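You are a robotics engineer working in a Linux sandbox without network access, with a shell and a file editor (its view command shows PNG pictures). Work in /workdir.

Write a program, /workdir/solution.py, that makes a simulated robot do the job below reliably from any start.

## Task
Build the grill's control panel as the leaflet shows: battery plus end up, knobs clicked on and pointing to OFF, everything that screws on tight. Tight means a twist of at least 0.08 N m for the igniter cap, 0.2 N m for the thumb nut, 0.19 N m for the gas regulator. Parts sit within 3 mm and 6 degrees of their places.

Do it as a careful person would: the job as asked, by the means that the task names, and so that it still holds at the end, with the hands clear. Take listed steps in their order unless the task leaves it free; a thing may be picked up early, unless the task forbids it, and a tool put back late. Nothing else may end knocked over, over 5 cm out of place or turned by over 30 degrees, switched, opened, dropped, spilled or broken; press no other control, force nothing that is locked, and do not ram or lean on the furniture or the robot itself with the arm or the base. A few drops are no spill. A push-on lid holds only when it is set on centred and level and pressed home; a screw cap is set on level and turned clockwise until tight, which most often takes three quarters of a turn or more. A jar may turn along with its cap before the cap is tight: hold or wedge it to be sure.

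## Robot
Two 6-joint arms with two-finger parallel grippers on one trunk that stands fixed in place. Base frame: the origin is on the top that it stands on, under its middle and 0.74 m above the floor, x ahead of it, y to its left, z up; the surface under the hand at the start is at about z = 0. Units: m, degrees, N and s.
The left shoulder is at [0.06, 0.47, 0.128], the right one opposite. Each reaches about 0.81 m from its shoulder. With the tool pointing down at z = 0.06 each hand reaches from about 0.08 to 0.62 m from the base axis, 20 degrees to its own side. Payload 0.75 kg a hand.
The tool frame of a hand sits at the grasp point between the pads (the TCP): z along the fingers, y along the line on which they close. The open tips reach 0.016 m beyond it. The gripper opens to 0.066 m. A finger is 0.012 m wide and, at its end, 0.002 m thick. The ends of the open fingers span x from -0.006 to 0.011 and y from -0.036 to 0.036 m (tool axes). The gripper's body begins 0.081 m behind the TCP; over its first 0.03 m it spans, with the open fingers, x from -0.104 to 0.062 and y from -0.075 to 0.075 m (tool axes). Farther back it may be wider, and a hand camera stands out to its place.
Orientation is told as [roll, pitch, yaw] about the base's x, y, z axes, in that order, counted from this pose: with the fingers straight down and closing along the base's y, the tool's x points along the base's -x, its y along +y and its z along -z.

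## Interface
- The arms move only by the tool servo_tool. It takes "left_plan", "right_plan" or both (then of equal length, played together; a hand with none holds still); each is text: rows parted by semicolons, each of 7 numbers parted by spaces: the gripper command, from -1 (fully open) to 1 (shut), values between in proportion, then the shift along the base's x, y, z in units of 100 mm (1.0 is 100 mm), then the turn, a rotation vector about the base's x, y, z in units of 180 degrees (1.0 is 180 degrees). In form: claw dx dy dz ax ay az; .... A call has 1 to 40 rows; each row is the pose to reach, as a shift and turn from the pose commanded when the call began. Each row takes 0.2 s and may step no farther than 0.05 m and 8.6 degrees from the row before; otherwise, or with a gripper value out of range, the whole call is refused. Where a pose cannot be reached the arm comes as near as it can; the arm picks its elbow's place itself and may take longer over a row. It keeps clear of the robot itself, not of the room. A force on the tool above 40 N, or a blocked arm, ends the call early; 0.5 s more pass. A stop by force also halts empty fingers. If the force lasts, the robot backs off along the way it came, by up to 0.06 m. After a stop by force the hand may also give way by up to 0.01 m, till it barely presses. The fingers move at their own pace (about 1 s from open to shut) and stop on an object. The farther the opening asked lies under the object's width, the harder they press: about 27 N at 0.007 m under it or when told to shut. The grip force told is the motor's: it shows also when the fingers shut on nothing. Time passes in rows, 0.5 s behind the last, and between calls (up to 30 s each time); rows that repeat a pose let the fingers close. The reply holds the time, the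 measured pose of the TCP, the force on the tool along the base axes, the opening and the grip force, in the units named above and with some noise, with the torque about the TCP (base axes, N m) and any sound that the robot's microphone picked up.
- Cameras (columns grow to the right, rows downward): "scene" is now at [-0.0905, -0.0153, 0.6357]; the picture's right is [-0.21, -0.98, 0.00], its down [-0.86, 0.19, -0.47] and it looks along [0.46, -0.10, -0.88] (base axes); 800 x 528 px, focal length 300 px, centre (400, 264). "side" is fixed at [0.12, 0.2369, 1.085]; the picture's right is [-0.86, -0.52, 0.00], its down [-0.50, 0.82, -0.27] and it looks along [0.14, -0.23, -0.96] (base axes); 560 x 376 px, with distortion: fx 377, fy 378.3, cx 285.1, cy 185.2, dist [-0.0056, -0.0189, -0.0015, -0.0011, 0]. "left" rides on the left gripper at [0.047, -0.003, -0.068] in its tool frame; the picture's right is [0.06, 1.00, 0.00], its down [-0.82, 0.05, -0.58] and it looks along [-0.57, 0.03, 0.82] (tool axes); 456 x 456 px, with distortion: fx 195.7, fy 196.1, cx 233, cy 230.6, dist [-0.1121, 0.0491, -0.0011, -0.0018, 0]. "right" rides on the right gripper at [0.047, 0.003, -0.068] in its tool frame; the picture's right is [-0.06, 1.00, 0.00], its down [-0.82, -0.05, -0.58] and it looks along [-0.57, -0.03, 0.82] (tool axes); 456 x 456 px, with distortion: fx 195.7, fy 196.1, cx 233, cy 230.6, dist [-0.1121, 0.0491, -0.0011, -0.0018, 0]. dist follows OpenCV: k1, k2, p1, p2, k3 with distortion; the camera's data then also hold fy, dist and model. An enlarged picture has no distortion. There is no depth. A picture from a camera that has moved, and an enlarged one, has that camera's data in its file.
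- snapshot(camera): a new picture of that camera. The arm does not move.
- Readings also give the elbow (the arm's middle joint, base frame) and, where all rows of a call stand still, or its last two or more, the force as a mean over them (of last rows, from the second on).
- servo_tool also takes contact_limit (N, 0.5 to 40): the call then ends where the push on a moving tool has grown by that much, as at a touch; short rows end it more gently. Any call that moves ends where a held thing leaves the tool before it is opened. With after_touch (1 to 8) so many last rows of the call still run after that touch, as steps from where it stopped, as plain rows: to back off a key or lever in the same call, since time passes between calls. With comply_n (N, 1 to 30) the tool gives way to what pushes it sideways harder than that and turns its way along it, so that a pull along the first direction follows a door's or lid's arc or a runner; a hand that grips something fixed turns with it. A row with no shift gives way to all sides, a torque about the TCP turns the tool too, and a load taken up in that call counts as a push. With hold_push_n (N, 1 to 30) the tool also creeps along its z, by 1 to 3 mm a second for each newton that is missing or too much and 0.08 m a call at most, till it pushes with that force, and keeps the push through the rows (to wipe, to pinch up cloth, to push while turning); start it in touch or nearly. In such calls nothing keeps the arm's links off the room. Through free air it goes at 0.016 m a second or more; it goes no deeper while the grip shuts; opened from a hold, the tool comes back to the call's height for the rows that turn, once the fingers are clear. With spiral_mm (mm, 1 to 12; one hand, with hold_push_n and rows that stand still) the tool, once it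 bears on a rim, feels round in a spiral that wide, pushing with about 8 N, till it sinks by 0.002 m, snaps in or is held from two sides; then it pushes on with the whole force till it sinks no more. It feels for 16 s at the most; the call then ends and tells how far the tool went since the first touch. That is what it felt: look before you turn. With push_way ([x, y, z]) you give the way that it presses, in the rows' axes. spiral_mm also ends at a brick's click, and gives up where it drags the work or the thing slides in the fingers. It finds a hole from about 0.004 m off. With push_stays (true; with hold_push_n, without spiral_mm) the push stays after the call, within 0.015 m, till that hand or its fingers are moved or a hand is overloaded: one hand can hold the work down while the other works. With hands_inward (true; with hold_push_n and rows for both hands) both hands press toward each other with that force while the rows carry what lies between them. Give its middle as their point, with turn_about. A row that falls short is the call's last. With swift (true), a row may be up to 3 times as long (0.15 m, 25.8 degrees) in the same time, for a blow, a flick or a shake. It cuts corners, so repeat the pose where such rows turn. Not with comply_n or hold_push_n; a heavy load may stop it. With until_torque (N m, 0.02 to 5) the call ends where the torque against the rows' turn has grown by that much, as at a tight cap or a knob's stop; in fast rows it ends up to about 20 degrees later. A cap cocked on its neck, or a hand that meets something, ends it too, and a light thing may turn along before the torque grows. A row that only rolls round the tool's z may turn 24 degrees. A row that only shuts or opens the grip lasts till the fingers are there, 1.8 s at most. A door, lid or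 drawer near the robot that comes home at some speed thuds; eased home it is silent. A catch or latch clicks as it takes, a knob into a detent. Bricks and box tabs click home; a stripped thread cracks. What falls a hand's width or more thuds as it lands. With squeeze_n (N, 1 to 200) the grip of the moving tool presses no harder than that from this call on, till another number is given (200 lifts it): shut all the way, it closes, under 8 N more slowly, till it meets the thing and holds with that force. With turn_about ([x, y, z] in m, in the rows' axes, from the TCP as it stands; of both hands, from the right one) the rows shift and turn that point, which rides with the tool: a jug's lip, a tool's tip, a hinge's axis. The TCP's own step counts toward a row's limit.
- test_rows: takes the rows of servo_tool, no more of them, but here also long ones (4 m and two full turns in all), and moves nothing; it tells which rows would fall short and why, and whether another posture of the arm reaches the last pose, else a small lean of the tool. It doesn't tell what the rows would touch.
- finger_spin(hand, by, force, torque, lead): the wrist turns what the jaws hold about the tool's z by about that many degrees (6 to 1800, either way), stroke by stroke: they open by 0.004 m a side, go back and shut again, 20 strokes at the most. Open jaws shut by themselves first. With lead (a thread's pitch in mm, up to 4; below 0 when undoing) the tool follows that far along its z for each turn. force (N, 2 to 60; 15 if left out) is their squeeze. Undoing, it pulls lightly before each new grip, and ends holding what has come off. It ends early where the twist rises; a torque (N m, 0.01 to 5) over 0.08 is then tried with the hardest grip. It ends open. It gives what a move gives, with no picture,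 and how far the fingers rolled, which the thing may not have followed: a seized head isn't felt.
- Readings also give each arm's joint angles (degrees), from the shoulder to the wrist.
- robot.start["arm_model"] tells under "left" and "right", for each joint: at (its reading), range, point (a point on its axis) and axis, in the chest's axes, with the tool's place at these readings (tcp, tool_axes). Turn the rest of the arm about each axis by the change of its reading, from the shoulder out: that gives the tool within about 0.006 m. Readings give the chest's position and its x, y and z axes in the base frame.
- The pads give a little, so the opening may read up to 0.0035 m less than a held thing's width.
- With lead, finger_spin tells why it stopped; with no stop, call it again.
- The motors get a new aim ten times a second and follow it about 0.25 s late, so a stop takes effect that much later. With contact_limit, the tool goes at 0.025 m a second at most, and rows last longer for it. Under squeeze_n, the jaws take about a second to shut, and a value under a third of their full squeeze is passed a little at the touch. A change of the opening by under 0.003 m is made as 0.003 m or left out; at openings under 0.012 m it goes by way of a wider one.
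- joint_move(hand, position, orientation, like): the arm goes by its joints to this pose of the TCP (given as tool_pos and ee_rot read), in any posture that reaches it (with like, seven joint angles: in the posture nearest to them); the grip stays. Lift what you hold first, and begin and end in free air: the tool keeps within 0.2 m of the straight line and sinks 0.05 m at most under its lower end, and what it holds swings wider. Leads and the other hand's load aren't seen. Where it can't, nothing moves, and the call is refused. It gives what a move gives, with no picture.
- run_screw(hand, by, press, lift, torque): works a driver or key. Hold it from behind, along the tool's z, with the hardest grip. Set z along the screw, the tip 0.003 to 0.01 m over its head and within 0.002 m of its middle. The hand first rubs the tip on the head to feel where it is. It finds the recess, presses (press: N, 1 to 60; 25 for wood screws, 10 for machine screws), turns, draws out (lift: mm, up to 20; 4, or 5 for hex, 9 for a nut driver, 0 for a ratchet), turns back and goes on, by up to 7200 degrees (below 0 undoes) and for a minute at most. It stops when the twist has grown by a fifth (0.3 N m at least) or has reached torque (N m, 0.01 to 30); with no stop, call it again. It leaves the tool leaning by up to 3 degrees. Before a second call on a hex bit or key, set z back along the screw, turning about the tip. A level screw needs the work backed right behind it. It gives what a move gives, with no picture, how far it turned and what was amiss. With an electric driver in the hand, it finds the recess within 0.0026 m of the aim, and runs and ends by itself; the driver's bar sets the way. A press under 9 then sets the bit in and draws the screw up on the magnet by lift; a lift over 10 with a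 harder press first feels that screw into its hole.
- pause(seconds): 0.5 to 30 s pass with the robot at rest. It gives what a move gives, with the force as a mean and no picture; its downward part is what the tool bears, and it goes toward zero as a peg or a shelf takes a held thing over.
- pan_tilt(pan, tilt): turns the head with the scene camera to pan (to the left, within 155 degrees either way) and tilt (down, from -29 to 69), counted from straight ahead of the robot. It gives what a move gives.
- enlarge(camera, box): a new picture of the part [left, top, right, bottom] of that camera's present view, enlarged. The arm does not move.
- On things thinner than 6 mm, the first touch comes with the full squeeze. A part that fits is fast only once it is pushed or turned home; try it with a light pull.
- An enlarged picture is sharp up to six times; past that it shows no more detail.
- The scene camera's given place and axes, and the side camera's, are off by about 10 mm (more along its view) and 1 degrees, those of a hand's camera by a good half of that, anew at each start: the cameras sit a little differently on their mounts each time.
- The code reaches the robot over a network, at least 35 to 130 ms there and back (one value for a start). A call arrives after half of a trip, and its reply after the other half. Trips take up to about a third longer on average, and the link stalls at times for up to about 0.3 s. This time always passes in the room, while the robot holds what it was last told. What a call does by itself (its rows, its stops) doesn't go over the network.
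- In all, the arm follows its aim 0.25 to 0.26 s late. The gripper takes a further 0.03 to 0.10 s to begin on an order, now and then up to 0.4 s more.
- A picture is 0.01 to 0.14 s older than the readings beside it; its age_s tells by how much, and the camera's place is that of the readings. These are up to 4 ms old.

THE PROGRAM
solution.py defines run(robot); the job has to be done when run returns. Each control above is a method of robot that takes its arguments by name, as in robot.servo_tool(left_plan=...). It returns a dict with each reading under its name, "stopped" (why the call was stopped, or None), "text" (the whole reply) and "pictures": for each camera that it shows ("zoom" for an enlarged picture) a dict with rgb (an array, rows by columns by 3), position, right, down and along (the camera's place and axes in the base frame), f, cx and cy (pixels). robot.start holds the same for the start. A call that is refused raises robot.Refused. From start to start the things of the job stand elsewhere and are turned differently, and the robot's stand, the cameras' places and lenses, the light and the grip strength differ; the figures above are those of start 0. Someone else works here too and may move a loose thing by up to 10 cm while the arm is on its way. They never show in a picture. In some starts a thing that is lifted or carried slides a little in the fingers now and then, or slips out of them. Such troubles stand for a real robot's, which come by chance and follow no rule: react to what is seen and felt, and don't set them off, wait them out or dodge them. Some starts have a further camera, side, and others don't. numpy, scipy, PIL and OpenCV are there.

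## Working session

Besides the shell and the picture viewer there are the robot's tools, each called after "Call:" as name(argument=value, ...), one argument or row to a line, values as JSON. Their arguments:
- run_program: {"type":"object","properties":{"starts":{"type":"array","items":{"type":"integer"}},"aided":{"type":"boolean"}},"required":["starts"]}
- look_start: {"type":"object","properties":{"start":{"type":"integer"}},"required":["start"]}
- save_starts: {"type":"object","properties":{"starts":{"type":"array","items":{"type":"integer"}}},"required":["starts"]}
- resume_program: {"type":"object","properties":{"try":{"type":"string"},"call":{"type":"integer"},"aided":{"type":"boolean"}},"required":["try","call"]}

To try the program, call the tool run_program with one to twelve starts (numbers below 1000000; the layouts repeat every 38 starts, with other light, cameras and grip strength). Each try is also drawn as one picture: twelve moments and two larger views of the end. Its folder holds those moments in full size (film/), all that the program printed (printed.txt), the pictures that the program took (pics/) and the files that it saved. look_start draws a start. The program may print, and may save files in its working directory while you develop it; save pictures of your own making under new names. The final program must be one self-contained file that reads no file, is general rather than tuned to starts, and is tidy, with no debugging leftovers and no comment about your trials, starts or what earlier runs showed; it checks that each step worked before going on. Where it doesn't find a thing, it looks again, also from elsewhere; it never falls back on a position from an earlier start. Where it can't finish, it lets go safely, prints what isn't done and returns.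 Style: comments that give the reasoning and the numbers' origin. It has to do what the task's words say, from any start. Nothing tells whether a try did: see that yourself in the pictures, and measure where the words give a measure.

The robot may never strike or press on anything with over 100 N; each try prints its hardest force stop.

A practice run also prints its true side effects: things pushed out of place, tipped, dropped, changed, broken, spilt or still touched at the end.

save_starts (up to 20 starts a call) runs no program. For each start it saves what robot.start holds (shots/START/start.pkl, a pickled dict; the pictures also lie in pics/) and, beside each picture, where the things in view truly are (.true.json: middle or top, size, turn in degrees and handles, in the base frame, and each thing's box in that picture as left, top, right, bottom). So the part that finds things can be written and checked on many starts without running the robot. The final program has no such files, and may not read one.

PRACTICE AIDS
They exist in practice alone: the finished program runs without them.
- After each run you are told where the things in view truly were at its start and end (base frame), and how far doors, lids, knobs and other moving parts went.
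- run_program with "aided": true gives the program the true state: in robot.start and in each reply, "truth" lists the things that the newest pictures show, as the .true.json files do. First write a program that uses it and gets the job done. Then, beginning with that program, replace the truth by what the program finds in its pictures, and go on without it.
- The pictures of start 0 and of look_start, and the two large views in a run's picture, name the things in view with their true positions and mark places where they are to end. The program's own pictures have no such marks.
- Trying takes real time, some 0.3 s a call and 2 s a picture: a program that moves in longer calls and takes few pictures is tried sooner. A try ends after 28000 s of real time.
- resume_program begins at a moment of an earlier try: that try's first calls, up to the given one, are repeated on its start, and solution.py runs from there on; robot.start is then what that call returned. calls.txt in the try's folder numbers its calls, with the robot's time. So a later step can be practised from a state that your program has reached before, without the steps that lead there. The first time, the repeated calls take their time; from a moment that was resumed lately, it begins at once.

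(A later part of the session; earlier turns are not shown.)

```bash
cd /workdir && cat src/p0_head.py src/p2_things.py
```

```text
"""Builds the grill's control panel."""
import collections
import contextlib
import functools
import itertools

import cv2
import numpy as np
from scipy.optimize import least_squares
from scipy.spatial import ConvexHull
from scipy.spatial.transform import Rotation

# Lengths are in millimetres and angles in degrees throughout; only the calls to the robot convert.
# A pose is a 4 x 4 matrix.

X, Y, Z = np.eye(3)


def unit(v):
    v = np.asarray(v, float)
    return v / np.maximum(np.linalg.norm(v, axis=-1, keepdims=True), 1e-12)


def pose(at=(0, 0, 0), turn=(0, 0, 0)):
    """The pose at a point, turned by a rotation vector or a rotation matrix."""
    T = np.eye(4)
    turn = np.asarray(turn, float)
    T[:3, :3] = turn if turn.ndim == 2 else cv2.Rodrigues(np.radians(turn))[0]
    T[:3, 3] = at
    return T


def inv(T):
    return pose(-T[:3, :3].T @ T[:3, 3], T[:3, :3].T)


def carry(T, points):
    return np.asarray(points, float) @ T[:3, :3].T + T[:3, 3]


def turn_of(R):
    return Rotation.from_matrix(R[:3, :3]).as_rotvec(degrees=True)


def gap(A, B):
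    """Shift and turn, in the outer axes, that take pose A to pose B."""
    return np.r_[B[:3, 3] - A[:3, 3], turn_of(B[:3, :3] @ A[:3, :3].T)]


def moved(T, step):
    """The inverse of gap: pose T after a shift, and a turn about its own origin."""
    return pose(T[:3, 3] + step[:3], pose(turn=step[3:])[:3, :3] @ T[:3, :3])


def shifted(T, shift):
    return pose(T[:3, 3] + shift, T[:3, :3])


def yaw_of(T):
    return np.degrees(np.arctan2(T[1, 0], T[0, 0]))


def tilt_of(T):
    return angle_between(T[:3, 2], Z)


def angle_between(a, b):
    return np.degrees(np.arccos(np.clip(unit(a) @ unit(b), -1, 1)))


def swing(a, b):
    """The smallest turn that takes direction a to direction b."""
    return unit(np.cross(a, b)) * angle_between(a, b)


def wrap(angle, period=360.0):
    return (angle + period / 2) % period - period / 2


def length(v):
    return float(np.linalg.norm(v))


def corners(xs, ys, zs):
    return np.array(list(itertools.product(xs, ys, zs)), float)


def euler(order, angles):
    return Rotation.from_euler(order, angles, degrees=True).as_matrix()


def spun(T, angle):
    """Pose T turned about its own z."""
    return T @ pose(turn=Z * angle)


class Setback(Exception):
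    """A step did not go as planned; the text tells what was seen or felt."""


# ---------------------------------------------------------------------------------------------
# The things of the job. Sizes were measured by fitting these shapes to enlarged pictures. Each
# has its origin under its middle; the manifold's x runs to the igniter's end, its y away from the pipe.
# ---------------------------------------------------------------------------------------------

STEMS, POCKET, STUDS, INLET = (-57, 5, 67), 133, (-110, 180), -173      # places along the manifold


def manifold_shape():
    shape = Shape(2).box((-200, 200), (-34, 34), (12, 20), "steel", 0.5)
    for span in ((-180, -150), (155, 185)):
        shape.box(span, (-55, 55), (0, 12), "black", 2)
    shape.box((-186, -160), (-27, 13), (20, 40), "black", 2)
    shape.turned([(5.8, 40), (5.8, 53), (5, 54), (0, 54)], "brass", at=(INLET, 0, 0))
    shape.turned([(5.5, -160), (5.5, 82.5), (0, 82.5)], "black", at=(0, -20.5, 25.5), axis=X)
    for x in STUDS:
        shape.box((x - 10, x + 10), (-18, 18), (20, 56), "steel", 0.7)
        shape.turned([(2.9, 56), (2.9, 70), (1.9, 71), (0, 71)], "steel", at=(x, 0, 0))

    def wall(x, inward, half, span, top, paint):
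        section = [(0, 20), (3.2, 20), (3.2, top), (2.4, top), (0, top - 2.2)]
        shape.solid([(x, 0, z) - inward * (half + out) + np.cross(Z, inward) * end
                     for out, z in section for end in span], paint)

    for x, (long, wide, top, paint) in [(x, (12.8, 11.9, 33, "black")) for x in STEMS] + [
            (POCKET, (16.7, 13.7, 30.8, "steel"))]:
        for inward in (X, -X):
            wall(x, inward, long, (-wide - 3.2, wide + 3.2), top, paint)
        wall(x, Y, wide, (-long, long), top, paint)
        for span in [(-long, -5.5), (5.5, long)] if paint == "black" else [(-long, long)]:
            wall(x, -Y, wide, span, top, paint)
    return shape


def valve_shape():
    shape = Shape(1).box((-11.79, 11.79), (-10.98, 10.98), (0, 25.42), "brass", 3 / 4)
    shape.solid([(7.04 * np.sin(a), 7.04 * np.cos(a), z) for a in np.radians(np.arange(0, 360, 60))
                 for z in (25.42, 29.82)], "brass")
    shape.turned([(3.46, 29.82), (3.46, 60.49), (2.17, 62), (0, 62)], "brass")
    return shape.turned([(4.39, 10.98), (4.39, 21.46), (1.96, 25.15), (0, 25.15)], "brass", at=(0, 0, 7.37), axis=Y)


def igniter_shape():
    shape = Shape(1).box((-16, 16), (-12.97, 12.97), (0, 9.45), "blue", 3 / 4)
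    for side in (-1, 1):
        shape.box((side * 9.17, side * 16), (-12.97, 12.97), (0, 26.28), "blue", 3 / 4)
    return shape.turned([(10.53, 9.45), (10.53, 52.29), (8.84, 52.29), (7.90, 50.56)], "blue")


def panel_shape():
    shape = Shape(2)
    holes = [(-145, 3.5), (-92, 11.5), (-30, 11.5), (32, 11.5), (98, 11.5), (145, 3.5)]
    for x, radius in holes:
        around = np.linspace(0, 2 * np.pi, int(3 * radius))
        shape.line(np.c_[x + radius * np.cos(around), radius * np.sin(around), 14 + 0 * around], Z)
    ends = [-162] + [x + side * radius for x, radius in holes for side in (-1, 1)] + [162]
    for span in zip(ends[::2], ends[1::2]):
        shape.block(corners(span, (-13, 13), (11, 14)))
    for side in (-1, 1):
        shape.block(corners((-162, 162), (side * 13, side * 29), (11, 14)))
        shape.block(corners((-162, 162), (side * 27, side * 29), (0, 14)))
        shape.line([(-162, side * 28.4, 14), (162, side * 28.4, 14)], Z)
        shape.line([(-162, side * 29, 0), (162, side * 29, 0)], side * Y)
        shape.line([(side * 162, -29, 14), (side * 162, 29, 14)], Z)
        shape.stripe((-150, 150), (side * 16, side * 16), 14, "red", edges=False)
    shape.line([(-128, -23.9, 14), (128, -23.9, 14)], Z)
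    return shape.stripe((-125, 125), (-27.5, -24), 14, "white", edges=False)


def nut_shape():
    profile = [(3.46, 0.56), (3.41, 0), (6.69, 0), (6.69, 4.59), (12.36, 4.59), (12.36, 14.71), (4.15, 14.71), (3.45, 13.97)]
    return Shape(1).turned(profile, "steel")


def bezel_shape():
    profile = [(5.30, 5.01), (5.30, 2.41), (7.44, 0), (9.98, 0), (11.11, 1.39), (11.11, 5.84), (21.27, 5.84), (21.27, 13.91),
               (5.94, 13.91), (5.35, 12.69)]
    return Shape(1).turned(profile, "steel")


def knob_shape():
    shape = Shape(1).turned([(3.54, 1.01), (4.86, 0), (17.03, 0), (17.03, 7.84), (0, 7.84)], "black")
    shape.box((-7.09, 7.09), (-16.71, 16.71), (5, 26.40), "black", 2.73)
    return shape.stripe((-1.73, 1.73), (1.97, 15.76), 26.40, "white")


def battery_shape():
    return Shape(1).turned([(0, 0), (7.01, 0), (7.01, 33.49), (7.01, 48.36), (2.39, 48.36), (2.39, 50), (0, 50)],
                           ["green"] * 2 + ["white"] * 4)


def cap_shape():
    return Shape(1).turned([(10.03, 1.47), (10.62, 0), (14.20, 0), (14.20, 24.84), (8.86, 24.84), (8.86, 29), (0, 29)],
                           ["black"] * 4 + ["red"] * 2)


def regulator_shape():
    return Shape(1).turned([(6.48, 1.50), (7.18, 0), (11.98, 0), (11.98, 14.76), (23.08, 21.01), (23.08, 33.91), (12.49, 41.08),
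                            (12.49, 52.88), (9.28, 52.88), (8.59, 51.38)],
                           ["brass"] * 3 + ["steel"] * 3 + ["brass"] * 3)


def stand_shape():
    shape = Shape(1).box((-20.01, 20.01), (-20.02, 20.02), (0, 4.01), "wood")
    return shape.turned([(11.01, 4.01), (11.01, 20.01), (8.01, 20.01), (7.51, 18.01)], "wood")


def leaflet_shape():
    """The leaflet leans back by 30 degrees; its origin is the middle of its foot."""
    sheet = Shape(5).box((-210, 210), (0, 300), (-3, 0), "paper")
    for x in np.linspace(-201, 201, 5):
        sheet.line([(x, 9, 0), (x, 270, 0)], Z)
    for y in np.linspace(9, 270, 4):
        sheet.line([(-201, y, 0), (201, y, 0)], Z)
    return Shape().add(sheet, pose(turn=X * 60))


def robot_shape():
    """The head's post, which leans back, and the arms' bases."""
    shape = Shape(5).turned([(56, 0), (56, 12), (45, 12), (45, 45), (0, 45)], "black")
    shape.turned([(26, 0), (26, 300)], "black", axis=(-0.3, 0, 1))
    for y in (-470, 470):
        shape.turned([(108, 0), (108, 10), (72, 10), (72, 85), (50, 85), (50, 170), (0, 170)], "black", at=(60, y, 0))
        shape.box((-140, 0), (y - 60, y + 60), (0, 70), "black")
    return shape


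@functools.lru_cache(maxsize=None)
def hand_shape(width):
    """The room that the hand takes up, in the tool's frame: fingers, rail, camera, bracket and wrist."""
    shape = Shape()
    rings = [((-2, 8), (0, 2), 16), ((-10, 14), (0, 12), -6), ((-25, 24), (6, 27), -50), ((-25, 24), (6, 28), -81)]
    rings = [corners(xs, ys, [z]) + Y * width / 2 for xs, ys, z in rings]
    for side in (-1, 1):
        shape.block(np.vstack(rings[:2]) * (1, side, 1))
        shape.block(np.vstack(rings[1:]) * (1, side, 1))
    for spans in [((-38, 38), (-75, 75), (-81, -111)), ((45, 70), (-14, 14), (-55, -111)),
                  ((-104, 0), (-26, 26), (-83, -135)), ((-40, 40), (-40, 40), (-111, -235))]:
        shape.block(corners(*spans))
    return shape


@functools.lru_cache(maxsize=None)
def fingers_shape(width):
    """The edges of both fingers that the hand's camera sees, in the tool's frame, and what they hide."""
    shape = Shape(0.6)
    rim = np.array([(13.71, 13.95, -11.82), (8.03, 1.65, 16.23), (8.03, 0.05, 16.23), (-1.70, -0.07, 15.91),
                    (-25.59, 6.62, -49.48)])
    window = np.array([(4.83, 3.55, -17.74), (1.86, 1.82, -1.20), (-15.68, 6.72, -49.56)])
    root = np.array([(24, 6.7, -50), (24, 26, -50), (-24, 26, -50), (-1.7, 1.65, 16)])
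    for side in (-1, 1):
        placed = [(points + Y * width / 2) * (1, side, 1) for points in (rim, window, root)]
        shape.line(placed[0], unit(X - Z)).line(placed[1], unit(X - Z))
        shape.block(np.vstack(placed))
    return shape


MANIFOLD, LEAFLET, ROBOT = manifold_shape(), leaflet_shape(), robot_shape()


class Kind:
    """A kind of part, and how it is handled.
    period: the turn after which it looks the same (0 if it is round)
    seats: its places on the manifold, as (x, height of its foot)
    grips: (turn of the hand, width, height of the fingertips over its foot, and a cost if second best)
    waist: (width, height) of a round piece by which it can be taken however it lies
    steady: the lean from which it still settles on its foot, about half of the one that topples it
    mouth, rest: how far over its seat it first meets the work, and how far it stands before it is fastened
    slack: read at less than this over its rest, it is in; about half the height at which it can hang
    onto: the part that it goes on, if any
    torque: what is tight (N m), if it screws on; clicks: whether it is pressed on until it clicks"""

    def __init__(self, name, shape, period, seats=(), grips=(), waist=None, steady=0, mouth=0, rest=0, slack=6.0,
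                 onto=None, torque=0.0, clicks=False):
        self.name, self.shape, self.period, self.grips = name, shape, period, grips
        self.seats = [pose((x, 0, z)) for x, z in seats]
        self.waist, self.steady, self.mouth, self.rest, self.slack = waist, steady, mouth, rest, slack
        self.onto, self.torque, self.clicks = onto, torque, clicks
        self.skin = np.vstack(shape.hulls + [shape.edges[:, :3], shape.faces[:, :3]])
        self.height = self.skin[:, 2].max()
        self.radius = np.linalg.norm(self.skin[:, :2], axis=1).max()
        self.turns = np.array([pose(turn=Z * yaw) for yaw in range(0, 360, period or 15)])

    def lying(self, R):
        """Its pose on the table when it is turned by R and has its middle over the origin."""
        return pose(np.r_[-R[:2, 2] * self.height / 2, -(self.skin @ R[2, :3]).min()], R[:3, :3])

    def misfit(self, A, B):
        """The angle between two poses of it, leaving out the turns after which it looks the same."""
        if not self.period:
            return angle_between(A[:3, 2], B[:3, 2])
        return min(length(gap(A @ turn, B)[3:]) for turn in self.turns)

    def sits(self, seat, T):
        """Whether pose T is in a seat, a little inside the task's 3 mm and 6 degrees. A picture tells heights
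        less well, but a part that is not in hangs at least 5 mm too high."""
        return length(gap(seat, T)[:2]) < 2.5 and gap(seat, T)[2] < 4 and self.misfit(seat, T) < 5


ALL_ROUND = range(0, 360, 15)
VALVE = Kind("valve", valve_shape(), 360, [(x, 20) for x in STEMS],
             [(90, 23.5, 16), (270, 23.5, 16), (0, 21.5, 16), (180, 21.5, 16)] + [(a, 7, 36, 40) for a in ALL_ROUND],
             waist=(7, 41), steady=16, mouth=13, slack=4.5)
IGNITER = Kind("igniter", igniter_shape(), 180, [(POCKET, 20)], [(a, 20.5, 32) for a in ALL_ROUND],
               waist=(20.5, 39), steady=16, mouth=11, slack=3.5)
PANEL = Kind("panel", panel_shape(), 360, [(35, 45)], [(0, 58, 3), (180, 58, 3)], mouth=16.5, slack=3.5)
NUT = Kind("thumb nut", nut_shape(), 0, [(x, 59) for x in STUDS], [(0, 24.5, 4)],
           waist=(24.5, 9.5), steady=16, mouth=12, rest=5.5, slack=2.3, torque=0.2)
BEZEL = Kind("bezel", bezel_shape(), 0, [(x, 53) for x in STEMS], [(0, 42, 5.5)],
             waist=(42, 9.6), steady=22, mouth=30, rest=1, onto=PANEL)
KNOB = Kind("knob", knob_shape(), 360, [(x, 67.7) for x in STEMS],
            [(90, 14, 11), (270, 14, 11), (0, 33, 11), (180, 33, 11)] + [(a, 33.5, 2.5, 30) for a in ALL_ROUND],
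            waist=(33.5, 6.5), steady=36, mouth=15, rest=1.5, slack=5, onto=VALVE, clicks=True)
BATTERY = Kind("battery", battery_shape(), 0, [(POCKET, 30)], [(0, 14, 43)], waist=(14, 30), mouth=42.5, slack=12, onto=IGNITER)
CAP = Kind("igniter cap", cap_shape(), 0, [(POCKET, 62)], [(0, 29, 12)],
           waist=(29, 14), steady=22, mouth=10.5, rest=3.7, slack=2.6, onto=IGNITER, torque=0.08)
REGULATOR = Kind("regulator", regulator_shape(), 0, [(INLET, 40)], [(0, 46, 22)],
                 waist=(46, 27.5), steady=10, mouth=14, rest=5, slack=4, torque=0.19)
STAND = Kind("stand", stand_shape(), 90)
LEAFLET_ORDER = [VALVE, IGNITER, PANEL, NUT, BEZEL, KNOB, BATTERY, CAP, REGULATOR]
STEPS = [(kind, seat) for kind in LEAFLET_ORDER for seat in kind.seats]


class Thing:
    def __init__(self, kind, T):
        self.kind, self.T = kind, T
        self.sure = False       # whether a hand's camera has confirmed which way it lies

    @property
    def middle(self):
        return carry(self.T, Z * self.kind.height / 2)

    @property
    def raised(self):
        """Whether it lies on the work rather than on the table."""
        return carry(self.T, self.kind.skin)[:, 2].min() > 10
```

```bash
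cd /workdir && cat src/p3_arm.py src/p4_bench.py
```

```text
# ---------------------------------------------------------------------------------------------
# The arms
# ---------------------------------------------------------------------------------------------

# Link lengths and the forward set of the elbow, from the joints' places in robot.start["arm_model"].
UPPER_ARM, FOREARM, WRIST_TO_TCP, ELBOW_SET = 305.94, 300.0, 200.0, 11.31
FINGERS_DOWN = np.diag([-1.0, 1.0, -1.0])
OPEN = 66.0
GIVE = np.array([0, 0.29, 0.215, 0, 0.26, 0])       # degrees that the joints yield to one N m, as measured


def hand_pose(at, yaw, tilt=0.0):
    """The fingers pointing down, or tilted about the line on which they close."""
    return pose(at, euler("ZY", (yaw, tilt)) @ FINGERS_DOWN)


def camera_of(picture):
    u, _, v = np.linalg.svd(np.array([picture[key] for key in ("right", "down", "along")], float).T)
    return pose(1000 * np.asarray(picture["position"]), u @ v)


def enlarge(robot, name, lens, camera, points, border):
    """An enlarged picture that just holds the points, for a camera at the given pose."""
    p = carry(inv(camera), points)
    flat = np.clip(p[:, :2] / np.maximum(p[:, 2:], 1.0), -1.6, 1.6)
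    k1, k2 = lens.get("dist", (0.0, 0.0))[:2]
    r2 = np.square(flat).sum(1, keepdims=True)
    pixels = flat * (1 + k1 * r2 + k2 * r2 * r2) * lens["f"] + (lens["cx"], lens["cy"])
    size = np.array(lens["rgb"].shape[1::-1], float)
    low, high = np.clip(pixels.min(0), 0, size), np.clip(pixels.max(0), 0, size)
    half = size / 2 * np.clip(((high - low) / size).max() + border, 1 / 6, 1)
    middle = np.clip((low + high) / 2, half, size - half)
    box = [int(round(edge)) for edge in (*(middle - half), *(middle + half))]
    return robot.enlarge(camera=name, box=box)["pictures"]["zoom"]


class Arm:
    """One arm. It is steered in joint angles, since both of its faults are the joints':
    each lags behind its command by its friction, and each reads off by a fixed angle."""

    def __init__(self, robot, side):
        self.robot, self.side = robot, side
        start = robot.start
        self.shoulder = 1000 * (np.array(start["chest position"]) + start["arm_model"][side]["point"][1])
        # The waist meets the robot's body at 77 degrees inward and 65 outward (test_rows tells);
        # at 30 the elbow is 8 mm from full stretch. The other limits are those of arm_model.
        inward = -1 if side == "left" else 1
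        waist = sorted((76.5 * inward, -64.0 * inward))
        self.low = np.array([waist[0], -104, 30, -175, 12, -172], float)
        self.high = np.array([waist[1], 70, 178, 175, 126, 172], float)
        self.error = np.zeros(6)                # true angle minus reading
        self.claw = -1.0
        self.refused = []                       # poses that the robot would not take
        self.clicked = False                    # whether a click was heard since this was last reset
        self.take(start)
        self.lag = self.slack(self.read)[0]     # command minus reading
        self.lens = start["pictures"][side]
        self.told_mount = inv(self.place(self.read)) @ camera_of(self.lens)
        self.mount = self.told_mount
        # At rest the arm points a little outward, where it hides nothing from the head's camera.
        self.rest = hand_pose((self.shoulder + (256, -45 * inward, 0)) * (1, 1, 0) + 260 * Z, -10 * inward)

    # Kinematics. Both work on one pose or on a stack of them.

    def place(self, q):
        q = np.asarray(q, float)
        fore = euler("ZY", np.stack([q[..., 0], q[..., 1] + q[..., 2]], -1))
        upper = euler("ZY", np.stack([q[..., 0], q[..., 1] + ELBOW_SET], -1))
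        T = np.zeros(q.shape[:-1] + (4, 4))
        T[..., :3, :3], T[..., 3, 3] = fore @ euler("ZYZ", q[..., 3:]), 1
        T[..., :3, 3] = (self.shoulder + UPPER_ARM * upper[..., 2] + FOREARM * fore[..., 2]
                         + WRIST_TO_TCP * T[..., :3, 2])
        return T

    def joints(self, T):
        """Joint angles for a tool pose; out of reach, the elbow comes out straight."""
        wrist = T[..., :3, 3] - WRIST_TO_TCP * T[..., :3, 2] - self.shoulder
        bend = np.arccos(np.clip(((wrist ** 2).sum(-1) - UPPER_ARM ** 2 - FOREARM ** 2)
                                 / (2 * UPPER_ARM * FOREARM), -1, 1))
        waist = np.arctan2(wrist[..., 1], wrist[..., 0])
        lean = (np.arctan2(np.hypot(wrist[..., 0], wrist[..., 1]), wrist[..., 2])
                - np.arctan2(FOREARM * np.sin(bend), UPPER_ARM + FOREARM * np.cos(bend)))
        R = np.swapaxes(euler("ZY", np.degrees(np.stack([waist, lean + bend], -1))), -1, -2) @ T[..., :3, :3]
        q = [waist, lean, bend, np.arctan2(R[..., 1, 2], R[..., 0, 2]),
             np.arccos(np.clip(R[..., 2, 2], -1, 1)), np.arctan2(R[..., 2, 1], -R[..., 2, 0])]
        return np.degrees(np.stack(q, -1)) + (0, -ELBOW_SET, ELBOW_SET, 0, 0, 0)

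    @staticmethod
    def slack(q):
        """Command minus reading that the arm's weight causes at each joint, and how far friction lets
        it vary either way. Both grow with the links' lever; the factors are fitted to measured moves."""
        upper, fore, hand = (np.sin(np.radians(a)) for a in
                             (q[..., 1] + ELBOW_SET, q[..., 1] + q[..., 2], q[..., 1] + q[..., 2] + q[..., 4]))
        shoulder, elbow, none = upper + 0.52 * fore + 0.31 * hand, fore + 0.43 * hand, 0 * hand
        sag = -np.stack([none, 0.94 * shoulder, 0.5 * elbow, none, 0.26 * hand, none], -1)
        return sag, np.array([0.06, 0.22, 0.2, 0.1, 0.12, 0.14]) + np.abs(sag) * (0, 0.4, 0.2, 0, 0, 0)

    def readings_for(self, T):
        return self.joints(T) - self.error

    @property
    def tool(self):
        """Where the tool truly is, as far as is known."""
        return self.place(self.read + self.error)

    def take(self, reply):
        turn = euler("xyz", reply[self.side + "_ee_rot"]) @ FINGERS_DOWN
        self.read = self.joints(pose(1000 * np.array(reply[self.side + "_tool_pos"]), turn))
        self.width = 1000 * reply[self.side + "_width"]
        self.squeeze = reply[self.side + "_finger_force"]
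        self.clicked |= "snap" in str(reply.get("heard"))
        self.reply = reply

    def leeway(self, T, joints=slice(6)):
        """The degrees left to the nearest joint limit, for one pose or a stack."""
        q = self.readings_for(T)
        # Rolled toward the forearm, the hand's bracket takes up about 20 degrees of the wrist's bend.
        bracket = 106 + np.maximum(0, 150 - np.abs(q[..., 5])) - q[..., 4]
        return np.minimum(np.minimum(q - self.low, self.high - q)[..., joints].min(-1), bracket)

    def base_room(self, T):
        """The robot keeps the fingers about 132 mm and their rail 155 mm from the waist's axis (test_rows
        tells, give or take 20 mm by direction). This is what one pose, or a stack, leaves beyond that."""
        points = np.array([(0, y * half, z, 1) for half, z in ((44, 0), (35, -95)) for y in (-1, 0, 1)]).T
        distances = np.linalg.norm((T @ points)[..., :2, :] - self.shoulder[:2, None], axis=-2)
        return (distances - np.repeat((132, 155), 3)).min(-1)

    def can_take(self, T):
        """Asks the robot whether it would bring the tool down to a pose, and notes it if not."""
        above = self.within_reach(shifted(T, Z * 100))
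        path = np.vstack([self.sweep(self.tool, above), self.line(above, T)])
        rows = self.place(path[np.linspace(0, len(path) - 1, 30).astype(int)])
        reply = self.robot.test_rows(**self.plan(rows, unwound=True))
        if any("fall short" in key and "30" in str(value).split("(")[0] for key, value in reply.items()):
            self.refused.append(T)
            return False
        return True

    def within_reach(self, T, spare=2.0):
        """Pose T, leaning out about the TCP no more than the joints need to have some degrees to spare.
        The waist and the hand's roll gain nothing by that, so they don't count."""
        if self.leeway(T, slice(1, 5)) > spare:
            return T
        outward = unit((T[:3, 3] - self.shoulder) * (1, 1, 0))
        turns = Rotation.from_rotvec(np.outer(np.arange(0, 40, 0.5), np.cross(outward, Z)), degrees=True)
        leaning = np.tile(T, (len(turns), 1, 1))
        leaning[:, :3, :3] = turns.as_matrix() @ T[:3, :3]
        leeway = self.leeway(leaning, slice(1, 5))
        return leaning[np.argmax(leeway >= min(spare, leeway.max() - 1))]

    # Motion

    def plan(self, aims, unwound=False):
        """The aims as rows. test_rows goes straight from one rotation vector to the next, so for it they
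        have to be unwound: past half a turn they run on, rather than jump to the other side."""
        steps = np.array([gap(self.place(self.read + self.lag), aim) for aim in aims])
        for before, turn in zip(steps[:, 3:], steps[1:, 3:]) if unwound else ():
            turn[:] = min(turn, turn - 360 * unit(turn), key=lambda each: length(each - before))
        rows = [(self.claw, *step) for step in steps / np.repeat((100, 180), 3)]
        return {self.side + "_plan": ";".join(" ".join(f"{value:.5f}" for value in row) for row in rows)}

    def send(self, aims, **options):
        """Commands the tool through the aims, one to a row. False if the robot ended that early."""
        for first in range(0, len(aims), 40):
            rows = aims[first:first + 40]
            self.take(self.robot.servo_tool(**self.plan(rows), **options))
            self.lag = wrap(self.joints(rows[-1]) - self.read)
            if self.reply["stopped"] or any("out of reach" in key for key in self.reply):
                self.lag = np.zeros(6)
                return False
        return True

    def follow(self, path, stride=45.0, turn=8.0, pressing=False, **options):
        """Runs along finely spaced joint readings, each command led by the joint's play."""
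        sag, play = self.slack(path)
        leads = [np.clip(self.lag - sag[0], -play[0], play[0])]
        for step, limit in zip(np.diff(np.vstack([self.read, path]), axis=0), play):
            leads.append(np.clip(leads[-1] + 4 * step, -limit, limit))
        lags = sag + leads[1:]
        aims = self.place(np.vstack([self.read + self.lag, path + lags]))
        moves = np.array([gap(a, b) for a, b in zip(aims, aims[1:])])
        # A row goes a stride or a turn at most; the first and the last are short, so nothing jerks.
        cost = np.r_[0, np.cumsum(np.maximum(np.linalg.norm(moves[:, :3], axis=1) / stride,
                                             np.linalg.norm(moves[:, 3:], axis=1) / turn))]
        total = cost[-1]
        marks = [*np.linspace(0.5, total - 0.5, int(total) + 1), total - 0.12] if total > 1 else [0.8 * total]
        rows = []
        for at in np.interp([*marks, total], cost, np.arange(len(cost))):
            index = min(int(at), len(moves) - 1)
            rows.append(moved(aims[index], moves[index] * (at - index)))
        done = self.send(rows, **options)
        if done and not pressing:
            self.lag = lags[-1]
        return done

    def line(self, A, B):
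        step = gap(A, B)
        count = int(max(length(step[:3]) / 4, length(step[3:]) / 1.5)) + 1
        return self.readings_for(np.array([moved(A, step * (k + 1) / count) for k in range(count)]))

    def sweep(self, A, B):
        """The way by the joints, which keeps inside their limits, levelled where the reach allows."""
        start, goal = self.readings_for(A), self.readings_for(B)
        share = np.linspace(0, 1, int(np.abs(goal - start).max()) + 3)[1:]
        path = start + share[:, None] * (goal - start)
        poses = self.place(path + self.error)
        poses[:, 2, 3] = A[2, 3] + share * (B[2, 3] - A[2, 3])
        return self.readings_for(poses) if self.leeway(poses).min() > self.leeway(np.array([A, B])).min().clip(max=6) - 1 else path

    def run(self, path, **options):
        if not self.follow(path, **options):
            if not self.reply["stopped"]:
                self.refused.append(self.place(path[-1] + self.error))
            raise Setback(f"the {self.side} arm fell short: {self.reply['stopped'] or 'out of reach'}")

    def go(self, T, within=None, **options):
        """Moves in a straight line; with a tolerance, corrects until the readings agree."""
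        self.run(self.line(self.tool, T), **options)
        for _ in range(4 if within else 0):
            miss = gap(self.tool, T)
            if length(miss[:2]) < within and abs(miss[2]) < 1.5 * within and length(miss[3:]) < within:
                break
            self.run(self.line(self.tool, T))

    def roll(self, to, turn=22.0, **options):
        """Rolls the hand about its own axis to a reading of the last joint. False if it stopped before."""
        command = self.read + self.lag
        rolls = np.linspace(command[5], to, int(abs(to - command[5]) / turn) + 2)[1:]
        return self.send([self.place(np.r_[command[:5], roll]) for roll in rolls], **options)

    def settle(self, T):
        """Comes down to a pose from a little farther up, so that the joints end leaning on their friction
        the way they would go on. A degree at the shoulder and at the elbow is more than their play."""
        goal = self.readings_for(T)
        above = goal + (0, -1, -1, 0, 2, 0)
        self.run(np.vstack([self.line(self.tool, self.place(above + self.error)), np.linspace(above, goal, 8)]), stride=5)

    def push(self, force):
        """Presses straight down, by the command at which the soft joints give just that force."""
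        sinks = np.array([-gap(self.tool, self.place(self.read + self.error + step))[2] for step in np.eye(6)])
        sag, play = self.slack(self.read)
        lag = sag + (GIVE > 0) * np.sign(sinks) * play + GIVE * force * np.degrees(sinks) / 1000
        self.send(self.place(self.read + np.linspace(self.lag, lag, 7)[[1, 2, 3, 4, 5, 6, 6]]))

    def relax(self):
        """Takes the command back to where the arm is, so that it no longer presses."""
        self.follow(self.read[None])

    def grip(self, width, **options):
        self.claw, lag = float(np.clip(1 - 2 * width / OPEN, -1, 1)), self.lag
        self.send([self.place(self.read + lag)], **options)
        self.lag = lag

    # The hand's camera

    def look(self, points, border=0.1):
        picture = enlarge(self.robot, self.side, self.lens, self.tool @ self.mount, points, border)
        return View(picture, self.tool @ self.mount)

    def body(self):
        """The room that the whole arm takes up, in the base frame."""
        shape = Shape().add(hand_shape(round(self.width)), self.tool).add(fingers_shape(round(self.width)), self.tool)
        elbow = self.shoulder + UPPER_ARM * euler("ZY", (self.read[0], self.read[1]))[:, 2]
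        for ends in ((self.shoulder, elbow), (elbow, carry(self.tool, Z * -WRIST_TO_TCP))):
            shape.block(np.vstack([end + corners(*[(-28, 28)] * 3) for end in ends]))
        return shape

    def fingers(self):
        """The fingers as something that hides what is behind them."""
        return fingers_shape(round(self.width)), self.tool, 1.5

    def find_camera(self):
        """Finds how the camera truly sits on the hand, from where the fingers show at three openings."""
        views, shapes = [], []
        for width in (33, 50, OPEN):
            self.grip(width)
            views.append(self.look(carry(self.tool, corners((-10, 15), (-45, 45), (-25, 16))), border=0.05))
            views[-1].camera = self.told_mount
            shapes.append(fingers_shape(self.width))
        fits = []
        for ahead in (0, -10, 10, -20, 20):
            T = locate(shapes[0], [pose(self.told_mount[:3, 2] * ahead)], views[0], 20, (8, 8, 8, 0.6, 0.6, 0.6)).T
            fits.append(fit(shapes, T, views, (8, 8, 8, 0.6, 0.6, 0.6), expected=pose()))
        best = max(fits, key=lambda each: each.support)
        if best.support < 0.7:
            raise Setback(f"the {self.side} camera does not show its fingers clearly")
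        self.mount = inv(best.T) @ self.told_mount


class Head:
    """The scene camera."""

    def __init__(self, robot):
        self.robot = robot
        self.lens = robot.start["pictures"]["scene"]
        self.told = camera_of(self.lens)
        self.mount = pose()         # the true pose of the camera within the one that is told

    def look(self, points, border=0.02):
        camera = self.told @ self.mount
        p = carry(inv(camera), points)
        if (np.abs(p[:, :2]) * self.lens["f"] > 0.92 * p[:, 2:] * (self.lens["cx"], self.lens["cy"])).any():
            x, y, z = np.mean(points, axis=0) - camera[:3, 3]
            self.robot.pan_tilt(pan=float(np.degrees(np.arctan2(y, x))),
                                tilt=float(min(np.degrees(np.arctan2(-z, np.hypot(x, y))), 68)))
            camera = camera_of(self.robot.snapshot(camera="scene")["pictures"]["scene"]) @ self.mount
        picture = enlarge(self.robot, "scene", self.lens, camera, points, border)
        self.told = camera_of(picture)
        return View(picture, self.told @ self.mount)

    def find_camera(self, view, shape, known, seen):
        """Finds how the camera truly sits, from a thing at a known pose that a view showed at another."""
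        from_camera = Shape().add(shape, inv(view.camera) @ known)
        found = fit(from_camera, seen @ inv(known) @ view.camera, [view], (10, 10, 10, 1, 1, 1), expected=view.camera)
        self.mount = self.mount @ inv(found.T) @ view.camera


# ---------------------------------------------------------------------------------------------
# The bench: where the manifold is, and how far the arms and cameras are off
# ---------------------------------------------------------------------------------------------

# How far each joint may read off: these make up the 2 to 6 degrees that the tool is said to be off.
JOINT_SPREAD = np.array([1.0, 0.7, 0.8, 2.2, 1.5, 3.0])


class Bench:
    def __init__(self, robot):
        self.robot = robot
        self.arms = [Arm(robot, side) for side in ("left", "right")]
        self.head = Head(robot)
        self.random = np.random.default_rng(0)
        self.manifold = self.leaflet = None
        self.loose = []                     # things on the table
        self.mounted = []                   # things on the manifold, with poses in its frame
        self.work = MANIFOLD                # the manifold with all that is on it

    def scenery(self, but=None):
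        """Everything that stands about, as (shape, pose)."""
        return [(self.work, self.manifold), (LEAFLET, self.leaflet), (ROBOT, pose())] + [
            (thing.kind.shape, thing.T) for thing in self.loose if thing is not but]

    def spot_manifold(self):
        """Finds the manifold in a wide picture, however it is turned."""
        view = self.head.look(corners((150, 520), (-380, 420), [0]))
        guesses = [pose((330, y, 0), Z * yaw) for y in (-120, 20, 160) for yaw in range(0, 360, 3)]
        rough = locate(self.work, guesses, view, 130, (20, 20, 10, 1, 1, 5), tries=5)
        view = self.head.look(carry(rough.T, MANIFOLD.bounds(25)))
        found = locate(self.work, [spun(rough.T, yaw) for yaw in (-2, 0, 2)], view, 25, (20, 20, 10, 1, 1, 5))
        if found.support < 0.45:
            raise Setback("the manifold is not to be seen")
        # The camera's height is off, the table's is not: slide the manifold along the line of sight onto it.
        self.manifold = pose(view.at_height(view.project(found.T[:3, 3]), 0), Z * yaw_of(found.T))
        return view, found.T

    def check_manifold(self):
        """Looks whether the manifold still stands where it stood, and follows it if not."""
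        view = self.head.look(carry(self.manifold, self.work.bounds(40)))
        found = locate(self.work, [self.manifold], view, 6, (5, 5, 1, 0.2, 0.2, 1))
        if found.support < 0.5:
            self.spot_manifold()
        elif np.abs(gap(self.manifold, found.T)[[0, 1, 5]] * (1, 1, 3)).max() > 3:
            self.manifold = pose(found.T[:3, 3] * (1, 1, 0), Z * yaw_of(found.T))

    def spot_leaflet(self):
        """Finds the leaflet, which stands behind the manifold. Its grid of pictures also fits
        one column aside, though only in part, so many places are tried."""
        view = self.head.look(carry(self.manifold, corners((-340, 340), (150, 450), (0, 270))))
        for xs, ys, turn in ((120, (200, 240, 280), 12), (240, (160, 220, 280, 340), 30)):
            guesses = [self.manifold @ pose((x, y, 0), Z * yaw)
                       for x in range(-xs, xs + 1, 40) for y in ys for yaw in range(-turn, turn + 1, 2)]
            found = locate(LEAFLET, guesses, view, 40, (20, 20, 3, 1, 1, 4), tries=12)
            if found.support > 0.7:
                break
        self.leaflet = found.T

    def viewpoints(self, arm):
        """Four poses well above the manifold that see much of it and differ in every joint."""
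        along = carry(self.manifold, corners(np.linspace(-200, 200, 11), [0], [30]))
        chosen = []
        for wanted in [(0, 0, 190), (75, 20, 150), (-75, -10, 150), (0, -20, 140)]:
            roll, tilt, height = wanted
            options = []
            for x, y in itertools.product(range(-180, 181, 45), range(-120, 61, 30)):
                at = carry(self.manifold, (x, y, height))
                T = hand_pose(at, roll + yaw_of(self.manifold) + 90, tilt)
                if arm.leeway(T) > 8 and length((at - arm.shoulder)[:2]) > 260:
                    p = carry(inv(T @ arm.mount), along)
                    u, v = p[:, 0] / p[:, 2], p[:, 1] / p[:, 2]
                    seen = (p[:, 2] > 0) & (np.abs(u) < 0.9) & (v > -0.9) & ((v < -0.2) | (np.abs(u) < 0.3))
                    options.append(((seen / p[:, 2]).sum(), T))
            chosen += [max(options, key=lambda each: each[0])[1]] if options else []
        return chosen

    def calibrate(self):
        """Solves for both arms' joint errors and the manifold's place, from its pose in several pictures."""
        for arm in self.arms:
            arm.run(arm.sweep(arm.tool, arm.rest))
            arm.find_camera()
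        head_view, in_head_view = self.spot_manifold()
        spotted, sights = self.manifold, []
        spread = np.r_[JOINT_SPREAD, JOINT_SPREAD, 15, 15, 1.5]
        state, covariance = np.zeros(15), np.diag(spread ** 2)

        def manifold_at(x):
            return moved(spotted, np.r_[x[12:14], 0, 0, 0, x[14]])

        def camera_at(x, k, read):
            return self.arms[k].place(read + x[6 * k:6 * k + 6]) @ self.arms[k].mount

        def misses(x):
            # A sight is good to about 1 mm and a third of a degree.
            return np.concatenate([x / spread] + [
                gap(manifold_at(x) @ near, camera_at(x, k, read) @ seen @ near) * np.repeat((1, 3), 3)
                for k, read, seen, near in sights])

        for k, arm in enumerate(self.arms):
            count = len(sights)
            for T in self.viewpoints(arm):
                arm.run(arm.sweep(arm.tool, T))
                view = arm.look(carry(self.manifold, MANIFOLD.bounds(10)))
                guesses = [view.camera @ inv(camera_at(x, k, arm.read)) @ manifold_at(x)
                           for x in self.random.multivariate_normal(state, covariance, 40)]
                found = locate(MANIFOLD, guesses, view, 30, (15, 15, 15, 5, 5, 5), [arm.fingers()], tries=4)
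                if found.support < 0.55:
                    continue
                near = pose((np.clip(carry(inv(found.T), view.camera[:3, 3])[0], -150, 150), 0, 30))
                sights.append((k, arm.read, inv(view.camera) @ found.T, near))
                solved = least_squares(misses, state, loss="soft_l1", f_scale=2)
                state, covariance = solved.x, np.linalg.inv(solved.jac.T @ solved.jac)
                self.manifold = manifold_at(state)
                self.arms[0].error, self.arms[1].error = state[:6], state[6:12]
            arm.run(arm.sweep(arm.tool, arm.rest))
            if len(sights) < count + 2:
                raise Setback(f"the {arm.side} camera does not show the manifold clearly")
        self.head.find_camera(head_view, MANIFOLD, self.manifold, in_head_view)
```

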